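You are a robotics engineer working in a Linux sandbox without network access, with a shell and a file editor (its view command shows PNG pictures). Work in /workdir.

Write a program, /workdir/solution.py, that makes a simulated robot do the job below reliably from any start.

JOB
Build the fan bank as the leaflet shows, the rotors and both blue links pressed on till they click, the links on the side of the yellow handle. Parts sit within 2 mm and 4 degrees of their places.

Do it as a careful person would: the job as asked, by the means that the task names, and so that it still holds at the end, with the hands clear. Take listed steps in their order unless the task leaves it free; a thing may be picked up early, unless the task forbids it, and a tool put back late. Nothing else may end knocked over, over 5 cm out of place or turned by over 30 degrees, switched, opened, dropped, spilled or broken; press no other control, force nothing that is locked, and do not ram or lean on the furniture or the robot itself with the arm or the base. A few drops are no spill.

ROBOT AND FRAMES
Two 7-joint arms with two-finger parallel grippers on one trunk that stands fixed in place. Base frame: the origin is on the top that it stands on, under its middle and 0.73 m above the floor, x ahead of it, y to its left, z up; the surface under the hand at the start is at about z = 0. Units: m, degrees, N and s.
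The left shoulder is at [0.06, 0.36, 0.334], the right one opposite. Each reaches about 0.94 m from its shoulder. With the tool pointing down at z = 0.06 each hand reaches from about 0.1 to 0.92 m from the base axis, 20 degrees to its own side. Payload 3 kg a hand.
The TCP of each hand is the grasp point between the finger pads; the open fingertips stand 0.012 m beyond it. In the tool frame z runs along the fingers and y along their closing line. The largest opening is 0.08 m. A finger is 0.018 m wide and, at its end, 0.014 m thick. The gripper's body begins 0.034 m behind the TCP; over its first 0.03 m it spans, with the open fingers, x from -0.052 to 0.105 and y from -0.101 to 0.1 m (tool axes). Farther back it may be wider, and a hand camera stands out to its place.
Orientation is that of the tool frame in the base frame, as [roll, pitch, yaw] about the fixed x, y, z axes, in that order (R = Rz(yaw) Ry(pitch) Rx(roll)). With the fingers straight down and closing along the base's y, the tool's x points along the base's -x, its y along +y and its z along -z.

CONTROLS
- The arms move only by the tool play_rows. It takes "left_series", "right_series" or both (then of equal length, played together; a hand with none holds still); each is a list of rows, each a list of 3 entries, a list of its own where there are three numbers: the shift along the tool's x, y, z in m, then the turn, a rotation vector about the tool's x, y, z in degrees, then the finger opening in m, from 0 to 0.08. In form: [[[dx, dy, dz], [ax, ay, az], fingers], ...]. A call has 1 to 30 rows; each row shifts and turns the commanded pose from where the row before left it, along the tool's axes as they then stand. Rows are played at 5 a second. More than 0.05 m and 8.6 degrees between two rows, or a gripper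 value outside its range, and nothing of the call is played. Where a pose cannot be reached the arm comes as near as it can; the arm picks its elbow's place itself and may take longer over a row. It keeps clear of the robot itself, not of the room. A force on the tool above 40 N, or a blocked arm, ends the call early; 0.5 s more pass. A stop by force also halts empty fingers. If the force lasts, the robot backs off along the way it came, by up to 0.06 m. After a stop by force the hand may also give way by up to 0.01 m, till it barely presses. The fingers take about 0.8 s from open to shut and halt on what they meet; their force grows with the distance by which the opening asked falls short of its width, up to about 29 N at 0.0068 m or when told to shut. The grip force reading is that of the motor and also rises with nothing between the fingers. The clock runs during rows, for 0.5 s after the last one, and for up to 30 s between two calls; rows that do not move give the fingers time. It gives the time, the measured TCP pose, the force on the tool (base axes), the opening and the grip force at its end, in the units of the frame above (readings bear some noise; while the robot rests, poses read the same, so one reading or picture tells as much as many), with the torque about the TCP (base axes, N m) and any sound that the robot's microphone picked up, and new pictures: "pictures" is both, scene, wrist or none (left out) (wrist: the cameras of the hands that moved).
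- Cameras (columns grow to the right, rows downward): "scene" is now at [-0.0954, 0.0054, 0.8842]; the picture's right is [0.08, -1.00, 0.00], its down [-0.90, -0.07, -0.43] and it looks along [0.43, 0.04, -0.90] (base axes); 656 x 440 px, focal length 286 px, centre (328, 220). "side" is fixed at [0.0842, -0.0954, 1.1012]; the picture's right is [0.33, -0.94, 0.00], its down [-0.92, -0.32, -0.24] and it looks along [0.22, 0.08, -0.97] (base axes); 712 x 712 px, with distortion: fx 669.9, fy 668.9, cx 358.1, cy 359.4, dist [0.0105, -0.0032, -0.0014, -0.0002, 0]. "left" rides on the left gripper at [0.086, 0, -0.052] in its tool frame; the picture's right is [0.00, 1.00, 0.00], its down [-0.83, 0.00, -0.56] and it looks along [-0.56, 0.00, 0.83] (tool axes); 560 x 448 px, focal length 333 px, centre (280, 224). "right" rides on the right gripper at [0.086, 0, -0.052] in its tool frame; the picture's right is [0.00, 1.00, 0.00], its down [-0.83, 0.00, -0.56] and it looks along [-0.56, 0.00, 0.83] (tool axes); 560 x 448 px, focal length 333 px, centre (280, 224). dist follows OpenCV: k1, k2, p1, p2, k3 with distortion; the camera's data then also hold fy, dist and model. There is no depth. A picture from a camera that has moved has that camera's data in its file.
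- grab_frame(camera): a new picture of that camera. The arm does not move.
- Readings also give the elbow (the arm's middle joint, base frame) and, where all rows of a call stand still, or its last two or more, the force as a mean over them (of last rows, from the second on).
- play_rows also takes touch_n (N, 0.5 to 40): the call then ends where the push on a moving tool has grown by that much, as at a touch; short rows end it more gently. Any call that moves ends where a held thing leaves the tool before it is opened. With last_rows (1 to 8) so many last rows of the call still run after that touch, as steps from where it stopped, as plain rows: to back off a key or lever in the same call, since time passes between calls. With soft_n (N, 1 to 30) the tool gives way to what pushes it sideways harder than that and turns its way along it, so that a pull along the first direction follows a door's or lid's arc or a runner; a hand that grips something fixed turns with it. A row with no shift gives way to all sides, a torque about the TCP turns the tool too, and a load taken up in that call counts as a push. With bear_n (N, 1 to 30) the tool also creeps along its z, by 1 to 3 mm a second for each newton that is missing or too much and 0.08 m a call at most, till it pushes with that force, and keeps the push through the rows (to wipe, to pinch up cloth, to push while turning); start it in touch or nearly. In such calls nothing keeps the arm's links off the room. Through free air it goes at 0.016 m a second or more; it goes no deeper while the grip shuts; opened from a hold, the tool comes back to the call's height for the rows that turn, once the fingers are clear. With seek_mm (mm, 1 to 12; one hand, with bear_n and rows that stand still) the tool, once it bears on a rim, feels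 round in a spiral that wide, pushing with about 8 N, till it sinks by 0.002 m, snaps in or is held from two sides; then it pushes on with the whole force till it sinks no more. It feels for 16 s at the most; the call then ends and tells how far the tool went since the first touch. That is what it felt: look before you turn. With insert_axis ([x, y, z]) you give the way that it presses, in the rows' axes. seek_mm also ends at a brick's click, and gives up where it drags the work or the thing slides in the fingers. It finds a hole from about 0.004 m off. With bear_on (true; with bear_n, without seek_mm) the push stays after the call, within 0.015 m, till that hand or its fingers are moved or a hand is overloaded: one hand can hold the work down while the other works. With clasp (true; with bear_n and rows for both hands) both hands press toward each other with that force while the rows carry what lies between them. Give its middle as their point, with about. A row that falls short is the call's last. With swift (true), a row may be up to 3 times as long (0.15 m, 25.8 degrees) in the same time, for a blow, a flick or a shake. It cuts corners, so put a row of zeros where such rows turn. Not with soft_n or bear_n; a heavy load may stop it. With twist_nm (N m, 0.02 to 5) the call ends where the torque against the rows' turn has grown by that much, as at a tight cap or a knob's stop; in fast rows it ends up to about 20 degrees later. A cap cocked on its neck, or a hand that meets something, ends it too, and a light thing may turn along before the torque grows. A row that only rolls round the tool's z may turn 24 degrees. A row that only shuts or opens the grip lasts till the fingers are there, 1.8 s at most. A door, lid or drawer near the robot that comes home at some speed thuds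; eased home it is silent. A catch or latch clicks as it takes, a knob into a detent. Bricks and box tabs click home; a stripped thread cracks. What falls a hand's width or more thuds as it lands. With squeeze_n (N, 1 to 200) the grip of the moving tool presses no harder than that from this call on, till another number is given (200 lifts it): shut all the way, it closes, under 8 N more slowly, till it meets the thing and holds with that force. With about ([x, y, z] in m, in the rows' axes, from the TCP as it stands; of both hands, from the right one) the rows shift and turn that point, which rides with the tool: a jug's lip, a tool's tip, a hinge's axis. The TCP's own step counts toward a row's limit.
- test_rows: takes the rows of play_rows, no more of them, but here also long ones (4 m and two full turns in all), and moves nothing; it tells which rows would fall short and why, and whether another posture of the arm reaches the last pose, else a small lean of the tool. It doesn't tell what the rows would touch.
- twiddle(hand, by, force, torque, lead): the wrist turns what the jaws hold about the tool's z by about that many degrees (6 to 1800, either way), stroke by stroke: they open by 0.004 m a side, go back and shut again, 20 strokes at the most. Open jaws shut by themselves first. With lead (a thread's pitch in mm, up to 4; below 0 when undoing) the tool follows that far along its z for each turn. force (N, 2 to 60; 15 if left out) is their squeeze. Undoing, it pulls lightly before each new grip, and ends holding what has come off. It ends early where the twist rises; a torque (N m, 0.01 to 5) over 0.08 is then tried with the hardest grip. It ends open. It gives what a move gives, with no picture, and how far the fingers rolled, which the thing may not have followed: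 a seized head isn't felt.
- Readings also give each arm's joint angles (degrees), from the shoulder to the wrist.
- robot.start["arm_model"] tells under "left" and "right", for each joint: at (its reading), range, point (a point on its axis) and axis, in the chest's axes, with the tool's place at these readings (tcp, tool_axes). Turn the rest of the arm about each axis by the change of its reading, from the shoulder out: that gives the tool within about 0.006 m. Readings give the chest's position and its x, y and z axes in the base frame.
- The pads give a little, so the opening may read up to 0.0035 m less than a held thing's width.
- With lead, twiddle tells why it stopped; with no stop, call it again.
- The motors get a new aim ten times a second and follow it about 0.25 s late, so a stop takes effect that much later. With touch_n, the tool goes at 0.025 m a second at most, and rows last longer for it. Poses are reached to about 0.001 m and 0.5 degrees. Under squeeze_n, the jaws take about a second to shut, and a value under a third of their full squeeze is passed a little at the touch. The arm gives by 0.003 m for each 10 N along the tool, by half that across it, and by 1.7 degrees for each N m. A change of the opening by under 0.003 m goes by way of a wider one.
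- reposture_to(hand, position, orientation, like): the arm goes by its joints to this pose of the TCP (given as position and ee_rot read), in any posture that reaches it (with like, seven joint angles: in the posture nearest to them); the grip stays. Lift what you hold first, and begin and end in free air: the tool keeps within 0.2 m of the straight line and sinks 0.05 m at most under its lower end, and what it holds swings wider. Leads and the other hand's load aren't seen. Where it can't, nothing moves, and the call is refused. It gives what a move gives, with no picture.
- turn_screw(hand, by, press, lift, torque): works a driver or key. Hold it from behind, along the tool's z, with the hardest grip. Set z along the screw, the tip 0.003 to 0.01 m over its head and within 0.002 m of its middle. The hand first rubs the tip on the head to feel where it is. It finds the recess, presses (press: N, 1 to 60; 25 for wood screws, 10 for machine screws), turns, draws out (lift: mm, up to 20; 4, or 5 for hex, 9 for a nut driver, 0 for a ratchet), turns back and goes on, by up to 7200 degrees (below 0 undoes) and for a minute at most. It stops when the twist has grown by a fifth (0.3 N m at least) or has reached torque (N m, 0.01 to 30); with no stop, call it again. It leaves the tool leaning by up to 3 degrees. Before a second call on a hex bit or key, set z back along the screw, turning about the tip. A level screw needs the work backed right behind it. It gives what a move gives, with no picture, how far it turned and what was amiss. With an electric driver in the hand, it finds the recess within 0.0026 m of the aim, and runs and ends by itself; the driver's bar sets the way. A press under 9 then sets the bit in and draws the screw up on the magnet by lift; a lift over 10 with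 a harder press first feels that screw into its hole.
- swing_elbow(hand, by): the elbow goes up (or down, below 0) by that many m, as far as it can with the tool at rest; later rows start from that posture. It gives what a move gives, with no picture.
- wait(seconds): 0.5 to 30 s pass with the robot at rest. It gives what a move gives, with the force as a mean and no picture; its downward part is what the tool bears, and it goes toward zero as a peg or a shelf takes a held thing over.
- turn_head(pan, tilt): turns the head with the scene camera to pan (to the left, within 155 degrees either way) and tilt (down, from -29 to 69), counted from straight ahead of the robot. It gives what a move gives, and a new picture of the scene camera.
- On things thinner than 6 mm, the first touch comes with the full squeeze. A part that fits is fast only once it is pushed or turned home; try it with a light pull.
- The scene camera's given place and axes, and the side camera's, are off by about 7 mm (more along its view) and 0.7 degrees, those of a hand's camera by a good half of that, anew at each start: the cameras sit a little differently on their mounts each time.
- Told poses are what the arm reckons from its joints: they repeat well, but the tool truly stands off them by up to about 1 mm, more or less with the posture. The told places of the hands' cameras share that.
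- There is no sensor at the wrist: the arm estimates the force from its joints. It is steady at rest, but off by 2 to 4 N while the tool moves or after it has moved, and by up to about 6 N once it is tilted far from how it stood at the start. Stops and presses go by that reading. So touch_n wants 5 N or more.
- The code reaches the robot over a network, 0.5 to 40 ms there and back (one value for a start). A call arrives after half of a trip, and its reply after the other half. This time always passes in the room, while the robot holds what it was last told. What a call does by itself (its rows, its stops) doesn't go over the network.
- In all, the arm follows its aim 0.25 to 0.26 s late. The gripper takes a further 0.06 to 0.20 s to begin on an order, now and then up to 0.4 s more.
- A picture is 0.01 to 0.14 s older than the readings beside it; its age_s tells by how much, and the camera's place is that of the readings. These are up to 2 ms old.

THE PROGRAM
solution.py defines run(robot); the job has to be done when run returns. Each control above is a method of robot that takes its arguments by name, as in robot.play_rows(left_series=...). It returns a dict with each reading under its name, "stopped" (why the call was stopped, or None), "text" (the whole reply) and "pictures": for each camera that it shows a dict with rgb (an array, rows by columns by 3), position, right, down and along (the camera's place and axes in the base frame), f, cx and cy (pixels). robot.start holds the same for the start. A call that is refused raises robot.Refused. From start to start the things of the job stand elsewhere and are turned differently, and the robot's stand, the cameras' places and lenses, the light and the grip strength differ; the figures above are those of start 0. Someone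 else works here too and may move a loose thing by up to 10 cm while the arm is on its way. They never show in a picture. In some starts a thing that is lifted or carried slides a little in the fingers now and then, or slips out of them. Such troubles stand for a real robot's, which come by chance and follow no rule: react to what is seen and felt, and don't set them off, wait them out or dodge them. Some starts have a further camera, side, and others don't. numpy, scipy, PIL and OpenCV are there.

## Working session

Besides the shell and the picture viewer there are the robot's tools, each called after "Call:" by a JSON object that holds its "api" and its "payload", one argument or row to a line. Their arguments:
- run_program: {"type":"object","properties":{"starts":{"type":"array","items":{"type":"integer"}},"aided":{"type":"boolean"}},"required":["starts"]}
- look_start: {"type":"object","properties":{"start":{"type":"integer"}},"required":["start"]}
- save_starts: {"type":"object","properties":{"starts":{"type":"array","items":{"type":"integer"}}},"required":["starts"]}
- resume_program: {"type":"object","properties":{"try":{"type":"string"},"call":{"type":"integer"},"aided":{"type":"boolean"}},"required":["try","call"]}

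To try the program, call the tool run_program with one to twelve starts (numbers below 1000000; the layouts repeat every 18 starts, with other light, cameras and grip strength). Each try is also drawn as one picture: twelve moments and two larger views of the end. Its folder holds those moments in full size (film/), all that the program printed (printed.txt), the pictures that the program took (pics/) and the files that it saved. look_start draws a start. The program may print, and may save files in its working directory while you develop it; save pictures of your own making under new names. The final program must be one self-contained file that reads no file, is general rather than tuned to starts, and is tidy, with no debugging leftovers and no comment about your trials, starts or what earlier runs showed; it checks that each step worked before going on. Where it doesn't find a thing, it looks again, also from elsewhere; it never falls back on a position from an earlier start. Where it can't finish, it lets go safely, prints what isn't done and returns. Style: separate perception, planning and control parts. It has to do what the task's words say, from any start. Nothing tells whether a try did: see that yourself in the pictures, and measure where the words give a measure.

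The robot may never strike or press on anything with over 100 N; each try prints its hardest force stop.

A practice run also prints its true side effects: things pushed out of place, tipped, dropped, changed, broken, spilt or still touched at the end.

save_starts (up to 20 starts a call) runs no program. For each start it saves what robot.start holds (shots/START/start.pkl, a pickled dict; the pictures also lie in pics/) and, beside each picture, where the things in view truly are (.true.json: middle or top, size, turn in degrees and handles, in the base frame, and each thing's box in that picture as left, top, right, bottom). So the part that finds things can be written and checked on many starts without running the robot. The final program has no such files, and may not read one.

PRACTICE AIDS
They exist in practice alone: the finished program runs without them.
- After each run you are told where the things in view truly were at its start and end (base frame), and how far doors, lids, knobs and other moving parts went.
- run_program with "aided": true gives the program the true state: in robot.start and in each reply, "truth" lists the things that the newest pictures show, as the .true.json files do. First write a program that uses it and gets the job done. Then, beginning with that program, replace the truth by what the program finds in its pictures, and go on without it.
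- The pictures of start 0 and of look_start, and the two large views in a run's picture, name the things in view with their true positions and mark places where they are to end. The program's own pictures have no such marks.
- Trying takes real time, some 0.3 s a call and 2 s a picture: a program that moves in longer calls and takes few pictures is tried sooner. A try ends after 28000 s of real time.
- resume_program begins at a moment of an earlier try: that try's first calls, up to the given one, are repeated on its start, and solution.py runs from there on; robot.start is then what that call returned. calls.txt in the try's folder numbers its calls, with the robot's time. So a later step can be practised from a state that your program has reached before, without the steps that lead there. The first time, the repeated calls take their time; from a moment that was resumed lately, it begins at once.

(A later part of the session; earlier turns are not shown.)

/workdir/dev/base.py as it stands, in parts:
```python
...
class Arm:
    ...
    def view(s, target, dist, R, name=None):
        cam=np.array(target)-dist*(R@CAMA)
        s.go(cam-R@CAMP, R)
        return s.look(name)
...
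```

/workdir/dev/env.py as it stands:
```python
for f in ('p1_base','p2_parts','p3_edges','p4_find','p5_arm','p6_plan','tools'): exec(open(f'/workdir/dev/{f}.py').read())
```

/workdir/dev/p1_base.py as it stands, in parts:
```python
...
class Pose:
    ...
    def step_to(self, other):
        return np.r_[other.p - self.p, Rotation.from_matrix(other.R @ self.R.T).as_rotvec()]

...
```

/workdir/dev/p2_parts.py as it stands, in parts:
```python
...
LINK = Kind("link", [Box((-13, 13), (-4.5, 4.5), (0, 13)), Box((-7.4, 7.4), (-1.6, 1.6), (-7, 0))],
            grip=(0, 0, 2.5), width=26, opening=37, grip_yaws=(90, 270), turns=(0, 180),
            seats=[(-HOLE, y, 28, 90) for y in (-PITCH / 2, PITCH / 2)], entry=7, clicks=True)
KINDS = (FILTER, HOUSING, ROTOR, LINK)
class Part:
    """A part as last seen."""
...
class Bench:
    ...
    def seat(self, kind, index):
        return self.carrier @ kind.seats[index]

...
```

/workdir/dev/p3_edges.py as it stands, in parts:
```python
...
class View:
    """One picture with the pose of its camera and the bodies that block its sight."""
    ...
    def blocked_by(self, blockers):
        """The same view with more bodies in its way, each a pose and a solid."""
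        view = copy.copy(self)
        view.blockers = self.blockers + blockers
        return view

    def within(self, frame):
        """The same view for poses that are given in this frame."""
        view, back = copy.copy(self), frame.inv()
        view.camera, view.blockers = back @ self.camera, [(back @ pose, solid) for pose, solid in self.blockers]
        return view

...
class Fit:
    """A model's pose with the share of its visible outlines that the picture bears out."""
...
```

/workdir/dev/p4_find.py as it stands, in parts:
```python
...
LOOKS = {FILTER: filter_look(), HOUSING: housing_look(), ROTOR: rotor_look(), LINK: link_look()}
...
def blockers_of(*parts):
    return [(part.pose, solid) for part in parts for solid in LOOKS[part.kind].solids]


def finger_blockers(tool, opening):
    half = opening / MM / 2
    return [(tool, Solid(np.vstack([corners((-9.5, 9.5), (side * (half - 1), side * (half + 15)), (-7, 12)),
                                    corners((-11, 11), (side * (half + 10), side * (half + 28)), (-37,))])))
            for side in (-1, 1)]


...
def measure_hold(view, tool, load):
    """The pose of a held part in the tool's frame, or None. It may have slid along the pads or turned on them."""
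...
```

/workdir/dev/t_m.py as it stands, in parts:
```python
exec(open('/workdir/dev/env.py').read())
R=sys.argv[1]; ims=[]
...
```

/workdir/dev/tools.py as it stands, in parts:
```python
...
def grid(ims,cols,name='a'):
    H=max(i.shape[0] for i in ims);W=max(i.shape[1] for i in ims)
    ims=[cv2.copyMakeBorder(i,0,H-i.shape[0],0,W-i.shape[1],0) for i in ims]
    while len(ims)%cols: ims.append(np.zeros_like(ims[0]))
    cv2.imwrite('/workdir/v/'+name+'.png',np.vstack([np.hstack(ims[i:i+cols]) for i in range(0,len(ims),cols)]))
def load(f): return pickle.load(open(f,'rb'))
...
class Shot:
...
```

View /workdir/v/a.png

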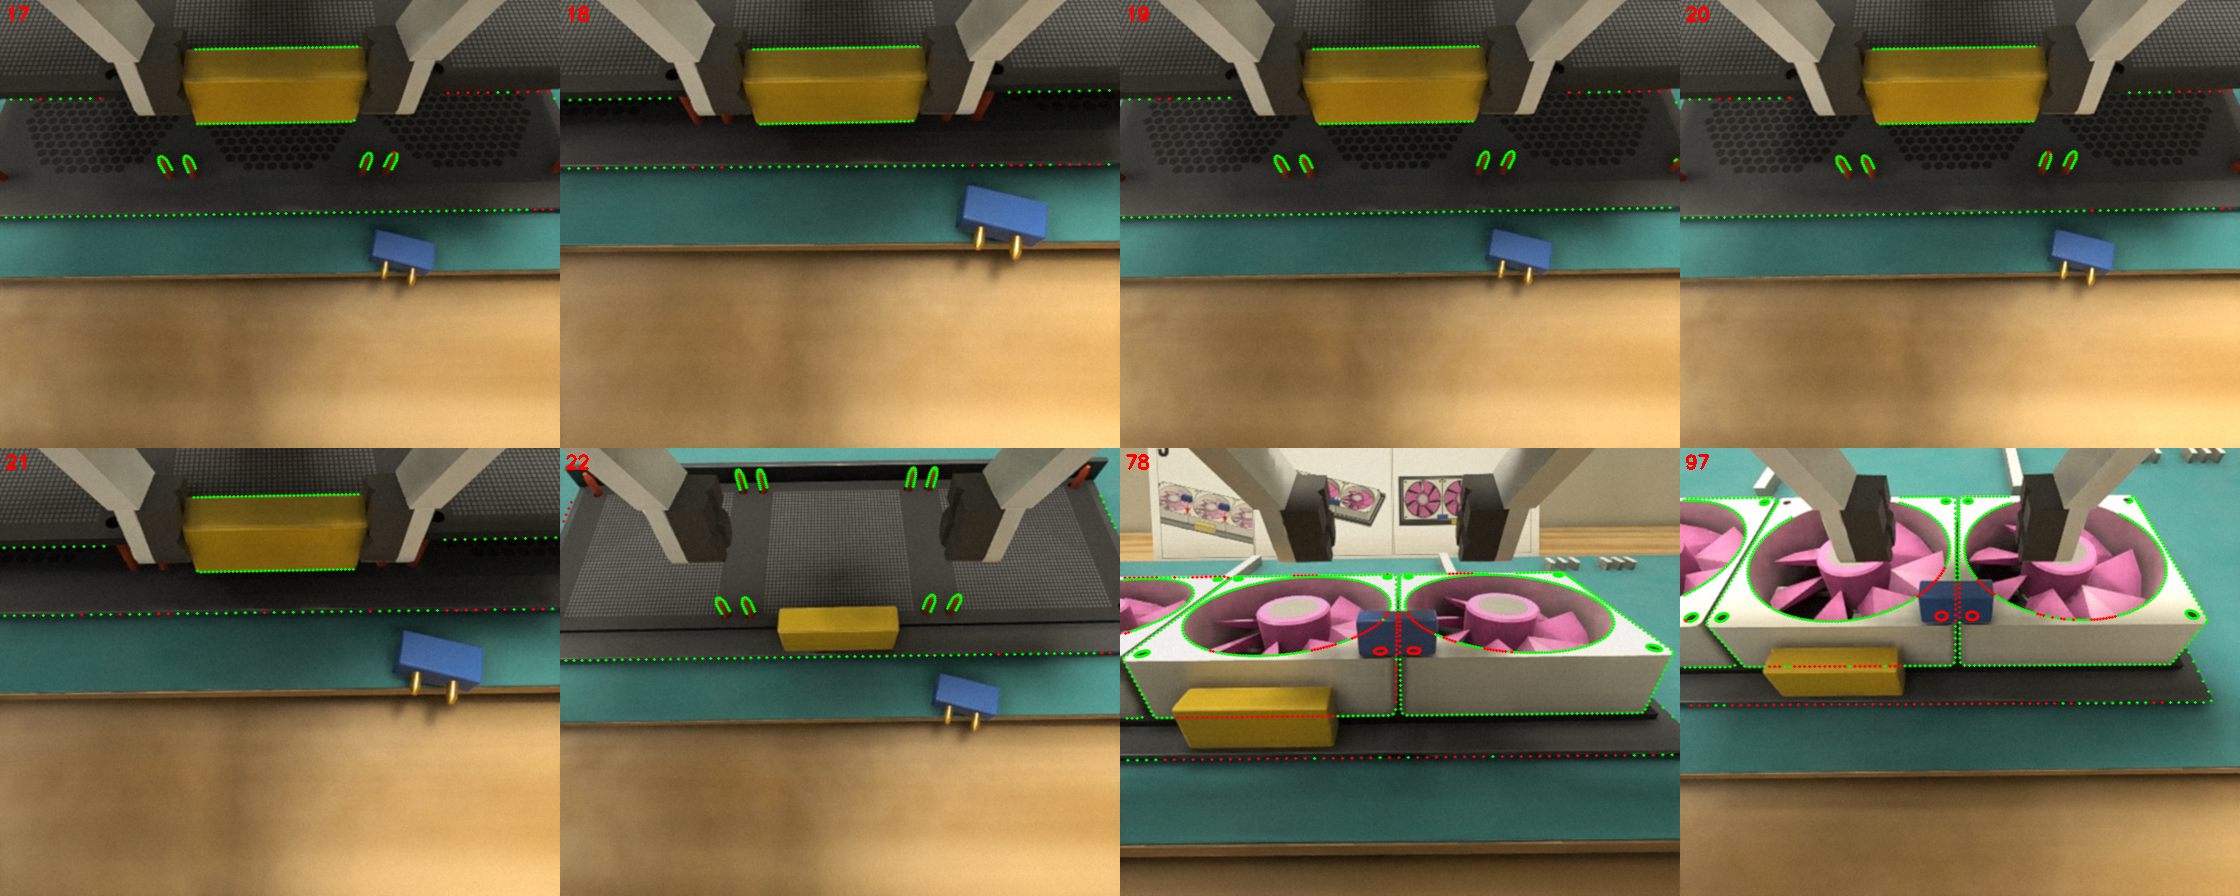

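```bash
cd /workdir && grep -n -B12 -A12 -m1 "no way to set" runs/011_start1/printed.txt | cut -c1-190; echo ======; grep -n -A400 -m1 "slipped" runs/011_start6/printed.txt | grep -v "sink to" | cut -c1-190 | head -90
```

```text
143-[368 418s]     pressed link left -0.8 d[-1.5 -0.1 -0.8] [ 0.2  0.1 -0. ]
144-[371 420s]   v62 carrier d[-0.2  0.  -0.4] [-0.   0.1  0.1] 0.88
145-[371 420s]   v62 measure link [ 208.7 -212.2   46.8] [ 0.   0.  90.6] d[-0.5 -0.   0.3] [0.  0.3 0.6] 0.81   TRUE [ 209. -212.   50.] y90.0 t0
146-[371 420s]   SEATED link 0
147-[376 425s] v63 stock L(445,-375,18/t90)
148-[376 425s] PLAN link [ 445.6 -375.5   18.5] [90.  -0.  76.8] right cost 5.2 lean -15 open 37 spot [ 25   8 -25 165   0  -7  13]
149-[386 444s]   v64 measure link [ 445.1 -375.1   18.4] [90.  -0.  76.7] d[-0.5  0.4 -0.1] [-0.  -0.  -0.1] 0.91   TRUE [ 448. -376.   19.] y77.0 t90
150-[391 450s]     sink to 40.4 F7 left 0.6 F [0.3 0.5 2.4]
151-[392 450s]   v65 measure link [ 444.9 -375.2   18. ] [90.2 -0.  76.9] d[-0.2 -0.1 -0.5] [0.1 0.2 0.2] 0.78   TRUE [ 448. -376.   19.] y77.0 t90
152-[397 454s]     sink to 28.6 F7 left -0.2 F [1.  1.2 1. ]
153-[398 455s]     grasp True 25.2 24.6
154-[400 457s]   v66 hold d[-0.4 -0.1 -0.3] [-0.   0.9  0. ] 0.86
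155:there is no way to set the link down
156-[401 457s]   v67 hold d[-0.  0. -0.] [ 0.   0.2 -0. ] 0.86
157-there is no way to set the link down
158-[402 457s]   v68 hold d[-0. -0.  0.] [ 0.  -0.1 -0. ] 0.87
159-there is no way to set the link down
160-[403 457s]   v69 hold d[-0.  0.  0.] [-0.  0. -0.] 0.86
161-there is no way to set the link down
162-[404 457s]   v70 hold d[-0. -0.  0.] [-0.  0.  0.] 0.86
163-there is no way to set the link down
164-the link has nowhere to go
165-[406 462s]     sink to 0.0 F7 left 29.1 F [1.1 0.7 2.9]
166-[412 470s] v71 stock L(449,-375,21/t0)
167-[415 473s] v72 stock L(445,-374,18/t90)
======
237:the link slipped out of the fingers
238-[613 694s] v102 stock L(372,-488,26/t179)
239-[616 697s] v103 stock L(372,-488,26/t179)
240-[616 697s] PLAN link [ 372.8 -488.6   27. ] [180.   -0.   54.9] right cost 1.1 lean 0 open 37 spot [-19  -1  -3 168   0  13  13]
241-[620 702s]   v104 measure link [ 372.7 -488.8   26.9] [-180.    -0.    54.7] d[-0.2 -0.2 -0. ] [ 0.   0.  -0.1] 0.94   TRUE [ 373. -489.   24.] y55.0 t180
243-[626 708s]   v105 measure link [ 372.9 -488.7   26.9] [-180.     0.    54.6] d[ 0.2  0.  -0.1] [-0.   0.  -0.1] 0.89   TRUE [ 373. -489.   24.] y55.0 t180
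245-[632 714s]     grasp True 25.0 33.0
246-[634 716s]   v106 hold d[-0.1 -0.4 -0.4] [-0.2  2.2  0.1] 0.95
247-[638 720s]   v107 hold d[-0.5 -0.   0.4] [-0.2  0.1 -0. ] 0.87
249-[649 735s] v108 stock L(387,-405,18/t90)
250-[649 735s] PLAN link [ 387.8 -405.7   18.4] [ 90.   -0.  -90.4] right cost 3.6 lean 15 open 37 spot [ -3   1  -5 160  -3  34  -4]
251-[653 743s]   v109 measure link [ 387.7 -406.2   18.4] [ 90.   -0.  -90.5] d[-0.1 -0.4 -0. ] [ 0.   0.  -0.1] 0.94   TRUE [ 385. -406.   19.] y90.0 t90
253-[659 748s]   v110 measure link [ 387.9 -406.1   18.4] [ 90.   -0.  -90.5] d[ 0.1  0.1 -0. ] [-0. -0.  0.] 0.91   TRUE [ 385. -406.   19.] y90.0 t90
255-[665 754s]     grasp True 25.0 33.0
256-[667 756s]   v111 hold d[ 0.3  0.6 -0.6] [-0.1 -1.3  0.1] 0.98
257-there is no way to set the link down
258-[668 756s]   v112 hold d[ 0.2 -0.  -0.1] [ 0.  -0.3 -0. ] 0.98
259-there is no way to set the link down
260-[669 756s]   v113 hold d[ 0.1 -0.  -0.1] [-0. -0. -0.] 0.98
261-there is no way to set the link down
262-[670 756s]   v114 hold d[ 0.  0. -0.] [0. 0. 0.] 0.98
263-there is no way to set the link down
264-[671 756s]   v115 hold d[ 0.  0. -0.] [0. 0. 0.] 0.98
265-there is no way to set the link down
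266-the link has nowhere to go
268-[678 766s] v116 stock L(377,-405,21/t0)
269-[681 770s] v117 stock L(386,-405,18/t90)
270-[681 770s] PLAN link [ 386.9 -405.3   18.5] [ 90.   -0.  -90.7] left cost 4.1 lean 45 open 37 stand [ 69  71  14  48 -66  64 -76]
271-[689 789s]   v118 measure link [ 387.3 -405.2   18.5] [ 90.   -0.  -90.4] d[0.5 0.1 0. ] [0.  0.  0.3] 0.84   TRUE [ 384. -405.   19.] y90.0 t90
272-[694 794s]    ! play_rows left hand out of reach, approached as far as the arm can: row 4 (row 4: the arm would meet the robot's body; short by 0.003 m and 0.0 degrees)
273-[695 794s]    ! play_rows left hand out of reach, approached as far as the arm can: row 1 (row 1: the arm would meet the robot's body; short by 0.005 m and 0.0 degrees)
275-the fingers did not get hold of the link
276-[703 806s] v119 stock L(377,-405,21/t0)
277-[706 810s] v120 stock L(386,-405,18/t90)
278-[706 810s] PLAN link [ 386.9 -405.2   18.5] [ 90.   -0.  -90.7] right cost 4.1 lean 14 open 37 spot [ -2   2  -5 159  -3  34  -4]
279-[710 819s]   v121 measure link [ 387.1 -405.3   18.4] [ 90.    0.  -90.7] d[ 0.2 -0.2 -0.1] [ 0.  -0.   0.1] 0.94   TRUE [ 384. -405.   19.] y90.0 t90
281-[716 825s]   v122 measure link [ 387.  -405.3   18.4] [ 90.   -0.  -90.5] d[-0.1 -0.  -0.1] [-0.  -0.   0.1] 0.91   TRUE [ 384. -405.   19.] y90.0 t90
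283-[722 831s]     grasp True 25.0 32.8
284-[724 832s]   v123 hold d[ 0.2  0.1 -0.3] [ 0.1 -0.9 -0. ] 0.98
285-[727 835s]   v124 hold d[-0.1  0.   0. ] [ 0.1 -1.2 -0. ] 0.94
287-[738 851s] v125 stock 
288-the link is not where it was seen
289-[741 853s] v126 stock L(378,-405,18/t90)
290-[744 856s] v127 stock L(378,-405,18/t90)
291-[744 856s] PLAN link [ 378.1 -405.5   18.5] [ 90.    0.  179.5] left cost 1.6 lean 45 open 37 stand [60 58 12 77 60 10 96]
292-[752 867s]   v128 measure link [ 378.1 -405.8   18.5] [ 90.    0.  179.7] d[-0.  -0.3 -0. ] [ 0.  -0.   0.2] 0.92   TRUE [ 378. -403.   19.] y0.0 t90
294-[758 873s]   v129 measure link [ 377.9 -406.1   18.6] [ 90.   -0.  179.6] d[-0.2 -0.3  0.1] [-0.   0.  -0.1] 0.80   TRUE [ 378. -403.   19.] y0.0 t90
296-[764 879s]     grasp True 25.0 33.4
297-[766 881s]   v130 hold d[ 0.4 -0.4  0.4] [ 0.  -7.6 -0. ] 0.84
298-the link slipped out of the fingers
299-[771 886s] v131 stock L(443,-401,18/t90)
300-[774 889s] v132 stock L(442,-400,18/t90)
301-[774 889s] PLAN link [ 442.9 -400.8   18.5] [ 90.    0.  132.1] right cost 3.0 lean 14 open 37 spot [  0   8  -4 150 -18  34 -29]
302-[783 906s]   v133 measure link [ 443.3 -400.6   18.4] [ 90.    0.  131.7] d[ 0.4  0.2 -0.1] [ 0.  -0.  -0.3] 0.89   TRUE [ 446. -399.   19.] y-48.0 t90
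304-[789 911s]   v134 measure link [ 443.4 -400.7   18.3] [ 90.   -0.  131.9] d[ 0.1 -0.1 -0.1] [0.  0.  0.2] 0.87   TRUE [ 446. -399.   19.] y-48.0 t90
306-[795 917s]     grasp True 25.0 32.8
307-[797 919s]   v135 hold d[ 0.3  0.9 -0.2] [-0.3 -2.   0.2] 0.88
308-[800 921s]   v136 hold d[0. 0. 0.] [-0.1 -0.5  0. ] 0.92
310-[808 934s] v137 stock L(377,-406,18/t89)
311-[808 934s] PLAN link [ 377.5 -406.1   18.5] [ 90.    0.  134.9] left cost 1.3 lean 44 open 37 stand [56 70  6 49 45 59 79]
312-[817 947s]   v138 measure link [ 377.7 -406.4   18.5] [ 90.   -0.  134.8] d[ 0.2 -0.2  0. ] [ 0.  -0.  -0.1] 0.92   TRUE [ 380. -404.   19.] y-45.0 t90
314-[823 953s]   v139 measure link [ 377.1 -406.1   18.4] [ 90.   0. 135.] d[-0.6  0.3 -0.1] [-0.   0.   0.2] 0.77   TRUE [ 380. -404.   19.] y-45.0 t90
316-[829 958s]     grasp True 25.0 33.1
317-[831 960s]   v140 hold d[-2.4 -0.3  2.6] [ 0.1 -6.9 -0.1] 0.80
318-[836 965s]   v141 hold d[-5.1  0.1  2.2] [ 0.2 -7.7 -0.2] 0.78
319-[836 965s]   v141 stand d[1.3 1.2 0.1] [0.  0.  0.2] 0.83
321-[842 972s]   v142 hold d[ 4.1 -0.  -2. ] [ 0.2  8.8 -0. ] 0.90
322-[842 972s]   v142 stand d[-0.5 -0.3 -0.4] [0.  0.  0.1] 0.75
324-[854 986s] v143 stock L(464,-358,20/t1)
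325-[854 986s] PLAN link [ 464.5 -358.5   20.6] [-1.8 -0.3 91.1] right cost 0.9 lean 8 open 37 seat [  0   9   0 150   0  30  -1]
326-[863 999s]   v144 measure link [ 464.1 -359.    21.9] [-0.   0.  90.8] d[-0.5 -0.5  1.3] [-0.3  1.8 -0.2] 0.95   TRUE [ 464. -359.   25.] y-89.0 t0
328-[869 1004s]   v145 measure link [ 463.9 -359.1   21.8] [ 0.  0. 91.] d[-0.2 -0.1 -0.1] [-0.   0.   0.2] 0.86   TRUE [ 464. -359.   25.] y-89.0 t0
330-[875 1010s]     grasp True 25.0 33.1
331-[877 1012s]   v146 hold d[ 0.3 -0.2 -0.2] [-0.1  1.   0.1] 0.96
332-[880 1015s]   v147 hold d[ 0.1 -0.1 -0.1] [-0.   0.3  0.1] 0.91
333-[880 1015s]   v147 carrier d[-1.5  0.  -0.2] [ 0.   0.1 -0.3] 0.86
335-[885 1019s]   v148 hold d[-0.2  0.1  0.1] [ 0.1 -0.3  0. ] 0.91
336-[885 1019s]   v148 carrier d[-0.  -0.3 -0.4] [ 0.   0.1 -0.1] 0.79
337-[890 1024s]    ! play_rows heard: snap
339-[891 1025s]     pressed link left 1.0 d[-0.5  0.4  1. ] [-0.1 -0.2 -0.3]
340-[894 1027s]   v149 carrier d[0.1 0.6 0.4] [-0.1 -0.   0.1] 0.87
341-[894 1027s]   v149 measure link [258.2 -67.2  47. ] [ 0.  -0.  89.1] d[0.2 0.  0.1] [ 0.  -0.1 -0.3] 0.79   TRUE [258. -67.  50.] y-91.0 t0
342-[894 1027s]   SEATED link 1
343-[898 1031s]   v150 carrier d[-1.5 -0.2 -0. ] [-0.1 -0.1 -0.3] 0.95
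344-[898 1031s]   v150 measure housing [ 297.8 -209.1   47.1] [-0.1 -0.  -0.6] d[ 0.1 -0.1 -0.1] [0.  0.1 0. ] 0.96   TRUE [ 298. -209.   35.] y0.0 t0
345-[898 1031s]   SEATED housing 0
346-[898 1031s]   v150 carrier d[-1.5 -0.2 -0. ] [-0.1 -0.1 -0.3] 0.95
347-[898 1031s]   v150 measure housing [ 298.5 -115.1   47. ] [-0.  -0.  -0.7] d[-0.2 -0.  -0. ] [ 0.1  0.1 -0.1] 0.97   TRUE [ 299. -115.   35.] y90.0 t0
348-[898 1031s]   SEATED housing 1
349-[898 1031s]   v150 carrier d[-1.5 -0.2 -0. ] [-0.1 -0.1 -0.3] 0.95
```

```bash
cd /workdir && python dev/t_m.py 011_start6 129 130 139 140 141 142 99 100 && cp v/a.png v/b.png && sed -n 222,237p runs/011_start6/printed.txt | cut -c1-170; grep -n -B12 -A3 "left the tool" runs/011_start1/printed.txt | cut -c1-170;  grep -n -B8 -A8 "v69 hold" runs/011_start2/printed.txt | cut -c1-170
```

```text
129 link [ 377.9 -406.1   18.6] [ 90.   -0.  179.6] 0.80 0.1s
130 link hold d[ 0.4 -0.4  0.4] [ 0.  -7.6 -0. ] [ 0.3  0.1 16.1] 0.84 0.6s
139 link [ 377.1 -406.1   18.4] [ 90.   0. 135.] 0.77 0.1s
140 link hold d[-2.4 -0.3  2.6] [ 0.1 -6.9 -0.1] [-2.2 -0.1 19.2] 0.80 0.6s
141 link hold d[-5.1  0.1  2.2] [ 0.2 -7.7 -0.2] [-7.3 -0.  21.4] 0.78 0.6s
142 link hold d[ 4.1 -0.  -2. ] [ 0.2  8.8 -0. ] [-3.2 -0.  19.4] 0.90 0.6s
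99 link [ 345.2 -534.8    4.5] [90.  0.  0.] 0.91 0.1s
100 link [ 345.1 -534.9    4.3] [90.   0.   0.1] 0.77 0.1s
[574 648s]   v96 carrier d[0.1 0.2 0.3] [-0.1 -0.1 -0.1] 0.70
[579 653s]    ! play_rows heard: snap
[580 654s]     sink to 56.6 F7 left 4.5 F [-0.4  0.1  0.2]
[580 654s]     pressed link left -0.6 d[ 0.4  0.3 -0.6] [-0.   0.1 -0.1]
[583 656s]   v97 carrier d[-0.7 -0.2  0.1] [ 0.1  0.1 -0.1] 0.76
[583 656s]   v97 measure link [ 257.4 -161.6   47. ] [ 0.  0. 88.] d[0.  0.1 0.3] [-0.1  0.  -1.4] 0.59   TRUE [ 258. -161.   50.] y-91.0 t0
[583 656s]   SEATED link 0
[590 666s] v98 stock L(345,-534,4/t90)
[590 666s] PLAN link [ 345.2 -534.5    4.5] [90.  -0.  -0.1] right cost 3.5 lean 14 open 37 spot [-56   1  21 160  25  29  33]
[594 674s]   v99 measure link [ 345.2 -534.8    4.5] [90.  0.  0.] d[-0.  -0.2 -0. ] [-0.   0.   0.1] 0.91   TRUE [ 345. -538.    5.] y0.0 t90
[599 681s]     sink to 26.4 F7 left 0.1 F [ 0.1 -1.5  1. ]
[600 681s]   v100 measure link [ 345.1 -534.9    4.3] [90.   0.   0.1] d[-0.  -0.1 -0.2] [0. 0. 0.] 0.77   TRUE [ 345. -538.    5.] y0.0 t90
[605 685s]     sink to 14.9 F7 left -0.5 F [ 0.5 -1.1  1.8]
[606 686s]     grasp True 25.0 33.2
[608 688s]   v101 hold d[0.2 0.4 0.1] [-0.  -0.5 -0. ] 0.86
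the link slipped out of the fingers
175-[437 499s]   v76 hold d[-0.3  0.   0.2] [ 0.  -0.3 -0.1] 0.89
176-[443 509s]     sink to 22.6 F7 left 4.5 F [0.9 1.3 2.1]
177-[448 516s] v77 stock L(400,-454,18/t90)
178-[448 516s] PLAN link [ 400.8 -454.4   18.5] [90.  -0.  44.9] right cost 2.6 lean 45 open 37 stand [-20  20  -4 133  17  71   9]
179-[452 519s]   v78 measure link [ 400.8 -454.2   18.5] [90.   0.  44.7] d[-0.   0.3 -0. ] [-0.  -0.  -0.2] 0.85   TRUE [ 403. -457.   19.] y45.0 t90
180-[457 525s]     sink to 41.3 F7 left -0.3 F [-0.8 -1.7  2.9]
181-[458 525s]   v79 measure link [ 400.6 -454.3   18.4] [90.   0.  44.7] d[-0.2 -0.2 -0.1] [ 0.  0. -0.] 0.79   TRUE [ 403. -457.   19.] y45.0 t90
182-[463 529s]     sink to 30.0 F7 left -0.2 F [-0.3 -1.9  4.6]
183-[464 531s]     grasp True 25.2 25.2
184-[466 533s]   v80 hold d[-0.4 -0.2  1. ] [-0.2 -4.1  0.3] 0.78
185-[473 542s]   v81 hold d[-0.6 -0.  -0.2] [ 0.1 -2.2 -0.1] 0.73
186-[473 542s]   v81 stand d[-0.2  0.4 -0.1] [0.  0.1 0.1] 0.84
187:[478 548s]    ! play_rows stopped in row 9 (right hand): the held thing left the tool; the commanded pose is now the measured one
188-the link slipped out of the fingers
189-[487 559s] v82 stock L(413,-410,21/t0)
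190-[490 563s] v83 stock L(413,-409,21/t0)
142-[384 436s] v65 stock L(207,-502,6/t0) L(361,-240,18/t90)
143-[384 436s] PLAN link [ 361.6 -240.3   18.5] [90.  -0.  49.9] left cost 3.6 lean -32 open 37 stand [  72   70  -28   45   34  101 -169]
144-[392 448s]   v66 measure link [ 361.4 -239.6   18.3] [90. -0. 50.] d[-0.3  0.6 -0.3] [-0.  -0.   0.1] 0.85   TRUE [ 364. -242.   19.] y50.0 t90
145-[397 454s]     sink to 41.2 F7 left 0.2 F [-0.6 -3.5  0.4]
146-[398 454s]   v67 measure link [ 360.4 -238.2   18.4] [90.   0.  49.1] d[-1.   1.4  0.1] [-0. -0. -1.] 0.75   TRUE [ 364. -242.   19.] y50.0 t90
147-[403 458s]     sink to 30.0 F7 left 0.3 F [-0.3 -3.4 -0.3]
148-[404 460s]     grasp True 25.2 24.6
149-[406 461s]   v68 hold d[-0.1 -0.  -0.3] [-0.  -0.9  0. ] 0.71
150:[411 468s]   v69 hold d[-4.8  1.2  4.5] [0.1 2.2 0. ] 0.91
151-[411 468s]   v69 stand d[1.  0.5 0.5] [-0.  -0.   0.1] 0.85
152-[416 474s]     sink to 54.2 F7 left -0.9 F [ 0.1 -1.2  0.1]
153-[417 474s]   v70 hold d[ 0.  -0.3 -0. ] [ 0.1 -0.4 -0.1] 0.93
154-[417 474s]   v70 stand d[-0.3 -0.2  0. ] [0.  0.  0.1] 0.81
155-[422 479s]     sink to 38.6 F7 left -0.6 F [ 0.6 -2.9 -1.1]
156-[427 485s] v71 stock L(207,-502,6/t0) L(415,-308,21/t0)
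157-[427 485s] PLAN link [ 415.9 -308.2   22. ] [ 0. -0. 90.] left cost 0.8 lean 10 open 37 seat [54 60 10 61  0 65 59]
158-[433 493s]   v72 measure link [ 415.7 -308.6   22. ] [ 0.  -0.  90.1] d[-0.2 -0.4 -0. ] [0.  0.  0.1] 0.95   TRUE [ 416. -308.   25.] y90.0 t0
```

View /workdir/v/b.png

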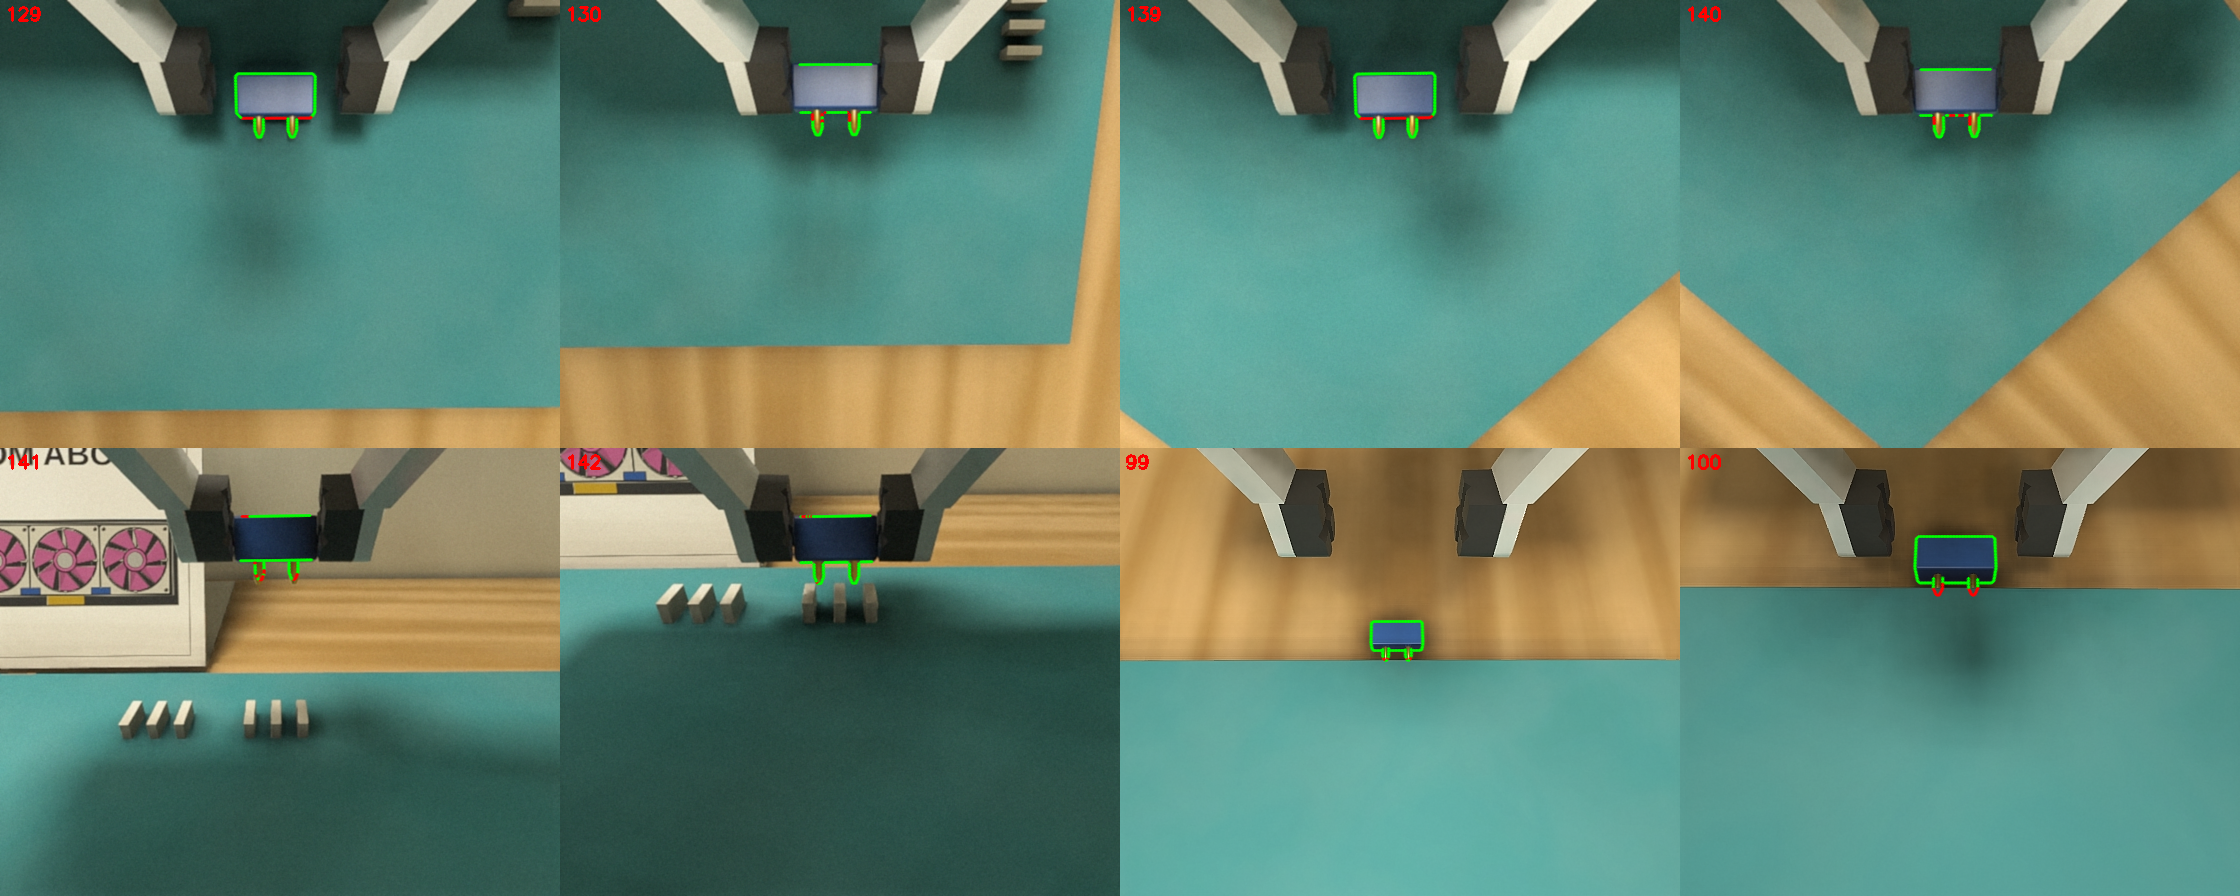

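```bash
cd /workdir && cat > dev/t_x.py <<'E'
exec(open('/workdir/dev/env.py').read())
ims=[]
for R,n in (('011_start6',99),('011_start6',130),('011_start6',140),('011_start6',141),('011_start6',142),('011_start6',101),('011_start1',80),('011_start1',81),('011_start2',68),('011_start2',69),('011_start5',65),('011_start5',66)):
    s=Shot(R,n); im=s.view.rgb[::-1,::-1,::-1][10:160,170:390]
    im=cv2.resize(im,None,fx=2.4,fy=2.4,interpolation=cv2.INTER_CUBIC); im=np.uint8(255*(im/255.)**0.7); cv2.putText(im,R[-1]+':%d'%n,(5,20),0,0.6,(0,0,255),2); ims.append(im)
grid(ims,4)
E
python dev/t_x.py
```

```text
(no output)
```

View /workdir/v/a.png

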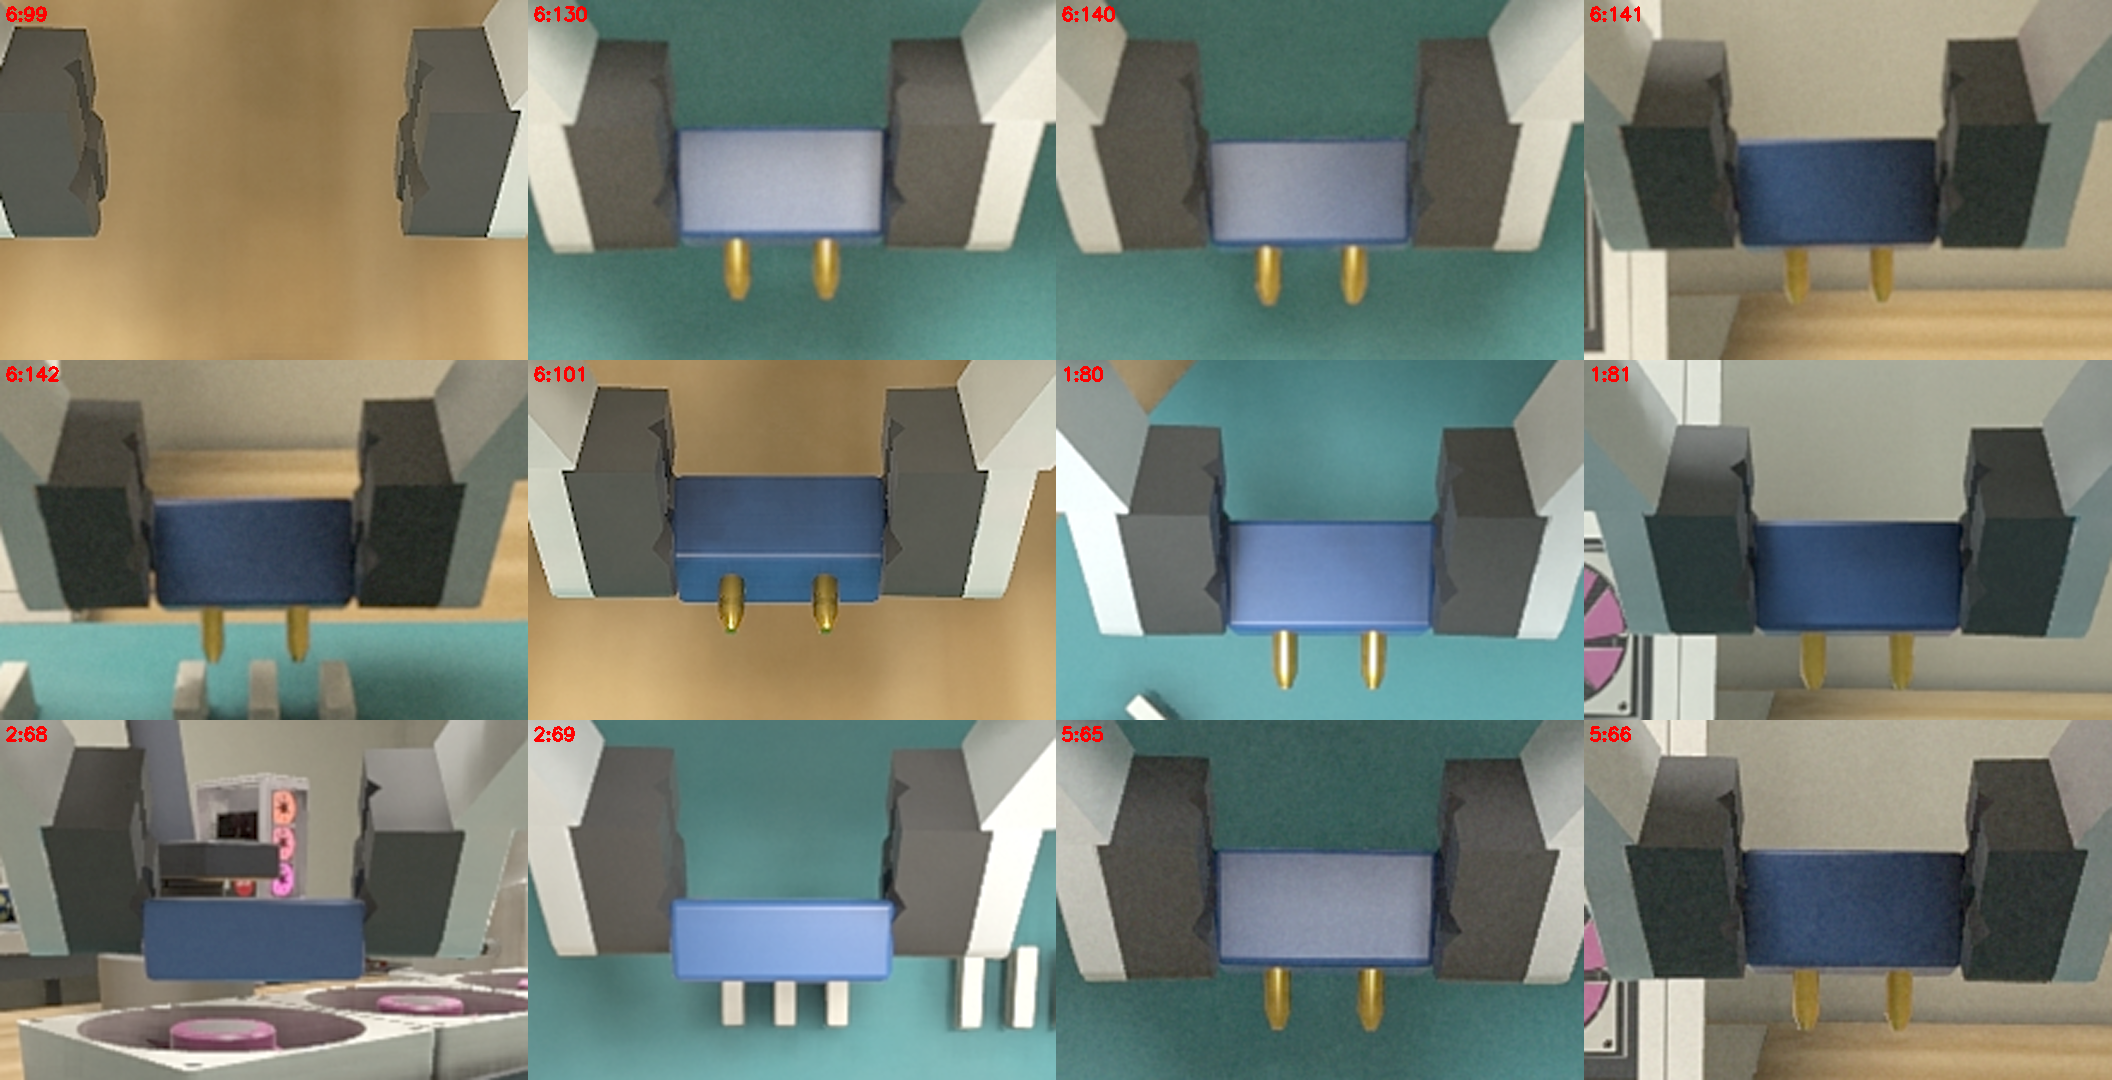

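```bash
cd /workdir && cat > dev/t_hold.py <<'E'
exec(open('/workdir/dev/env.py').read())
import re
def seqs(runs):
    for R in runs:
        cur=[]
        for f in sorted(glob.glob('/workdir/runs/%s/v*.pkl'%R)):
            n=int(f[-7:-4]); d=load(f)
            if d['load'] and (not cur or (d['load'][0]==cur[-1][1] and abs(d['w']-cur[-1][2])<1e-3)): cur.append((n,d['load'][0],d['w']))
            else:
                if cur: yield R,[c[0] for c in cur]
                cur=[(n,d['load'][0],d['w'])] if d['load'] else []
def evaluate(runs,kinds,verbose=False,tweak=None):
    out={}
    for R,ns in seqs(runs):
        s=Shot(R,ns[0]); k=s.load.kind
        if k not in kinds: continue
        if R=='011_start3' and ns[0]>100: continue
        ld=Part(k,s.load.pose); p0=ld.pose; ps_=[]; sh=[]
        for n in ns[:3]:
            s=Shot(R,n); v=s.view
            if tweak: v=tweak(s)
            v=v.blocked_by(blockers_of(*[Part(kk,s.bench.seat(kk,i)) for kk,i in s.bench.fitted]))
            h=measure_hold(v,s.tool,ld); ld.pose=h or ld.pose
            sh.append(Fit(v.within(s.tool),LOOKS[k].held,ld.pose).share); ps_.append(p0.step_to(ld.pose)*np.r_[[1000]*3,[57.3]*3])
        a=np.array(ps_)
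        out.setdefault(k.name,[]).append((a[0],a.max(0)-a.min(0),min(sh)))
        if verbose: print(R[-6:],ns[0],k.name[:6],'lean %3d'%np.degrees(np.arcsin(Shot(R,ns[0]).tool.R[2,0])),'first',a[0].round(1),'range',(a.max(0)-a.min(0)).round(1),np.array(sh))
    for k,v in out.items():
        f=np.array([x[0] for x in v]); r=np.array([x[1] for x in v])
        print(k,len(v),'first mean',f.mean(0),'sd',f.std(0),'| range mean',r.mean(0),'max',r.max(0),'minshare %.2f'%min(x[2] for x in v))
RUNS=['011_start%d'%i for i in range(1,7)]
if __name__=='__main__' and len(sys.argv)>1: evaluate(sys.argv[2:] or RUNS,[KINDS[int(c)] for c in sys.argv[1]],True)
E
cat > dev/t_x.py <<'E'
exec(open('/workdir/dev/t_hold.py').read())
print('old'); evaluate(RUNS,KINDS)
def tw(s): return View(s.d,s.tool@s.mount,finger_blockers(s.tool,s.w+0.0056))
print('ends'); evaluate(RUNS,KINDS,tweak=tw)
LOOKS[LINK].held=[LOOKS[LINK].outlines[0]]+LOOKS[LINK].held[1:]
print('blue'); evaluate(RUNS,[LINK],True,tweak=tw)
E
time python dev/t_x.py
```

```text
old
dust filter 7 first mean [ 0.46  0.1  -0.47  0.01  0.35 -0.03] sd [0.29 0.62 0.2  0.07 0.36 0.12] | range mean [2.47 0.52 3.71 0.12 5.2  0.17] max [12.88  1.03 22.94  0.24 32.4   0.35] minshare 0.79
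housing 17 first mean [0.03 0.02 0.13 0.06 0.07 0.1 ] sd [0.25 0.38 0.25 0.24 0.1  0.44] | range mean [0.08 0.04 0.14 0.14 0.12 0.54] max [0.27 0.14 1.23 1.52 0.43 4.58] minshare 0.70
rotor 15 first mean [-0.16 -0.06  0.01 -0.04  0.03 -0.01] sd [0.29 0.38 0.2  0.13 0.23 0.04] | range mean [0.14 0.05 0.17 0.19 0.3  0.05] max [0.22 0.18 0.52 0.79 0.91 0.12] minshare 0.77
link 35 first mean [-0.25 -0.01  0.43 -0.02 -2.2   0.03] sd [0.66 0.39 1.77 0.22 6.14 0.15] | range mean [0.92 0.17 0.63 0.19 2.31 0.11] max [11.31  1.5   7.25  0.89 37.87  0.36] minshare 0.59
ends
dust filter 7 first mean [ 0.03  0.13 -0.2   0.04  0.4   0.01] sd [0.3  0.33 0.22 0.08 0.43 0.22] | range mean [0.45 0.26 1.18 0.22 1.46 0.32] max [1.88 0.58 5.52 0.43 5.79 0.54] minshare 0.65
housing 17 first mean [0.03 0.02 0.13 0.06 0.07 0.1 ] sd [0.25 0.38 0.25 0.24 0.1  0.44] | range mean [0.08 0.04 0.15 0.14 0.12 0.54] max [0.26 0.13 1.25 1.53 0.44 4.58] minshare 0.65
rotor 15 first mean [-0.16 -0.06  0.01 -0.04  0.04 -0.01] sd [0.29 0.38 0.21 0.14 0.23 0.03] | range mean [0.13 0.05 0.17 0.22 0.3  0.07] max [0.21 0.18 0.54 0.83 0.91 0.15] minshare 0.72
link 35 first mean [-1.81  0.    1.11 -0.01 -1.66  0.04] sd [2.57 0.41 1.85 0.26 3.94 0.23] | range mean [1.25 0.09 0.87 0.26 2.22 0.2 ] max [ 6.75  0.49  3.65  0.9  12.32  0.68] minshare 0.45
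blue
start1 59 link lean  -9 first [-0.9 -0.2  1.  -0.2  1.6 -0.3] range [0.1 0.  0.1 0.1 1.1 0.2] [0.84 0.87 0.89]
start1 66 link lean -14 first [-1.1 -0.1  0.3 -0.1  0.5 -0. ] range [0.3 0.  0.3 0.  0.2 0. ] [0.76 0.78 0.8 ]
start1 75 link lean   0 first [-0.7 -0.1  0.7 -0.2 -0.6 -0. ] range [0.4 0.  0.4 0.2 0.7 0.1] [0.75 0.77]
start1 80 link lean  45 first [-0.6  0.   0.6  0.1 -2.7 -0. ] range [0.3 0.2 0.2 0.2 0.1 0. ] [0.77 0.71]
start1 86 link lean  10 first [-0.3 -0.2 -0.1 -0.1  1.4  0.5] range [0.1 0.  0.  0.1 0.5 0.1] [0.78 0.37 0.61]
start2 68 link lean -31 first [ 0.3 -0.4 -0.2  0.4  0.7 -0.2] range [0.6 0.1 0.3 0.1 0.5 0.1] [0.87 0.98 0.97]
start2 74 link lean  10 first [-0.  -0.5 -0.1  0.1  1.3 -0.2] range [0.5 0.  0.3 0.  0.8 0. ] [0.75 0.42 0.59]
start2 81 link lean -10 first [-0.5 -0.9  0.7 -0.2  1.6 -0.2] range [0.7 0.1 0.5 0.1 1.6 0.2] [0.9  0.91 0.88]
start4 60 link lean  41 first [-0.1 -0.   0.  -0.9  0.5  0.5] range [0.8 0.1 0.4 0.1 2.3 0.1] [0.84 0.7  0.65]
start4 66 link lean  19 first [-0.4  0.1 -0.  -0.1 -0.6  0.1] range [0.3 0.1 0.1 0.3 0.7 0.3] [0.71 0.56 0.67]
start4 73 link lean  45 first [-0.8  0.8  0.4 -0.1 -4.6  0.1] range [0.6 0.1 0.1 0.4 2.6 0.1] [0.71 0.72 0.71]
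start4 79 link lean   0 first [-0.7  0.   0.3  0.2  0.7  0.2] range [0.5 0.1 0.6 0.2 0.1 0.1] [0.75 0.56 0.45]
start5 60 link lean  15 first [-0.3  0.2 -0.5  0.4 -2.4  0.4] range [0.1 0.1 0.  0.2 1.3 0. ] [0.77 0.8 ]
start5 65 link lean  44 first [-0.3 -0.1  0.5  0.1  0.4 -0. ] range [0.2 0.2 0.3 0.2 1.  0.2] [0.68 0.72 0.69]
start5 71 link lean -20 first [-0.1 -0.2 -0.1  0.2  0.3  0.1] range [0.3 0.1 0.2 0.1 1.  0.2] [0.76 0.7  0.71]
start5 79 link lean  15 first [-0.2  0.1 -0.   0.1  2.2  0.2] range [0. 0. 0. 0. 0. 0.] [0.63 0.51]
start5 84 link lean  45 first [-0.2 -0.1  0.1  0.  -0.7 -0.1] range [0.2 0.1 0.1 0.3 0.4 0. ] [0.68 0.68 0.67]
start5 90 link lean -20 first [-0.5 -0.8 -0.3  0.4  0.4  0. ] range [0.6 0.1 0.5 0.4 0.6 0.1] [0.79 0.72 0.7 ]
start5 102 link lean  14 first [ 0.3 -0.3 -1.1  0.2 -2.7  0.2] range [0.7 0.  0.4 0.2 1.  0.3] [0.72 0.81]
start5 107 link lean  45 first [-0.4 -0.1  0.3 -0.   0.2  0.1] range [0.3 0.  0.4 0.4 1.  0.3] [0.72 0.65 0.63]
start5 113 link lean   0 first [-0.6  0.3  0.5  0.7  1.5 -0.4] range [0.3 0.1 0.2 0.3 0.8 0.2] [0.75 0.6  0.67]
start6 64 link lean  15 first [-0.   0.5 -0.2  0.3  1.2  0.1] range [1.9 0.4 1.8 0.1 5.7 0.1] [0.69 0.75]
start6 69 link lean  45 first [-0.3  0.1 -0.3 -0.3 -0.5  0.2] range [2.3 0.  1.3 0.2 7.7 0.1] [0.65 0.72 0.71]
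start6 75 link lean -19 first [-0.5  0.2  0.1 -0.1  1.1  0. ] range [0.2 0.1 0.2 0.2 2.  0.3] [0.85 0.76 0.68]
start6 83 link lean  14 first [0. 0. 0. 0. 0. 0.] range [0.5 0.4 0.4 0.1 1.2 0. ] [0.48 0.55]
start6 88 link lean  45 first [ 0.2  1.  -0.1 -0.3 -0.1  0.1] range [1.3 0.1 0.9 0.7 3.4 0.3] [0.61 0.67 0.65]
start6 94 link lean   0 first [-1.2 -0.1  0.5  0.2  0.6 -0.1] range [0. 0. 0. 0. 0. 0.] [0.7  0.53 0.52]
start6 101 link lean  14 first [-0.1  0.4  0.4  0.  -1.6  0.1] range [0. 0. 0. 0. 0. 0.] [0.79]
start6 106 link lean   0 first [-0.5 -0.4 -0.2 -0.2  2.   0.1] range [0.4 0.  0.3 0.3 0.3 0.2] [0.81 0.81]
start6 111 link lean  14 first [-0.1  0.7 -0.4  0.1 -1.8  0.6] range [0.1 0.  0.  0.4 1.2 0.5] [0.81 0.82 0.83]
start6 123 link lean  15 first [-0.3  0.1 -0.1  0.1 -1.4  0.2] range [0.2 0.  0.  0.  1.4 0.1] [0.84 0.86]
start6 130 link lean  44 first [ 0.2 -0.4  0.1 -0.1 -0.5  0. ] range [0. 0. 0. 0. 0. 0.] [0.68]
start6 135 link lean  14 first [-0.   0.9  0.1 -0.3 -2.2 -0.1] range [0.2 0.  0.2 0.4 0.5 0.2] [0.74 0.77]
start6 140 link lean  44 first [ -5.7  -0.1   3.5   0.3 -15.8  -0.2] range [0.5 0.2 0.2 0.6 1.8 0.1] [0.71 0.67 0.65]
start6 146 link lean  10 first [-0.1 -0.1  0.1 -0.   1.6  0.2] range [0.7 0.  0.5 0.3 0.4 0.2] [0.77 0.58 0.65]
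link 35 first mean [-0.47  0.01  0.18  0.03 -0.52  0.06] sd [0.97 0.41 0.7  0.27 3.03 0.22] | range mean [0.47 0.08 0.33 0.21 1.25 0.14] max [2.33 0.42 1.77 0.69 7.74 0.5 ] minshare 0.37
real	3m58.113s
user	3m54.905s
sys	0m3.095s
```

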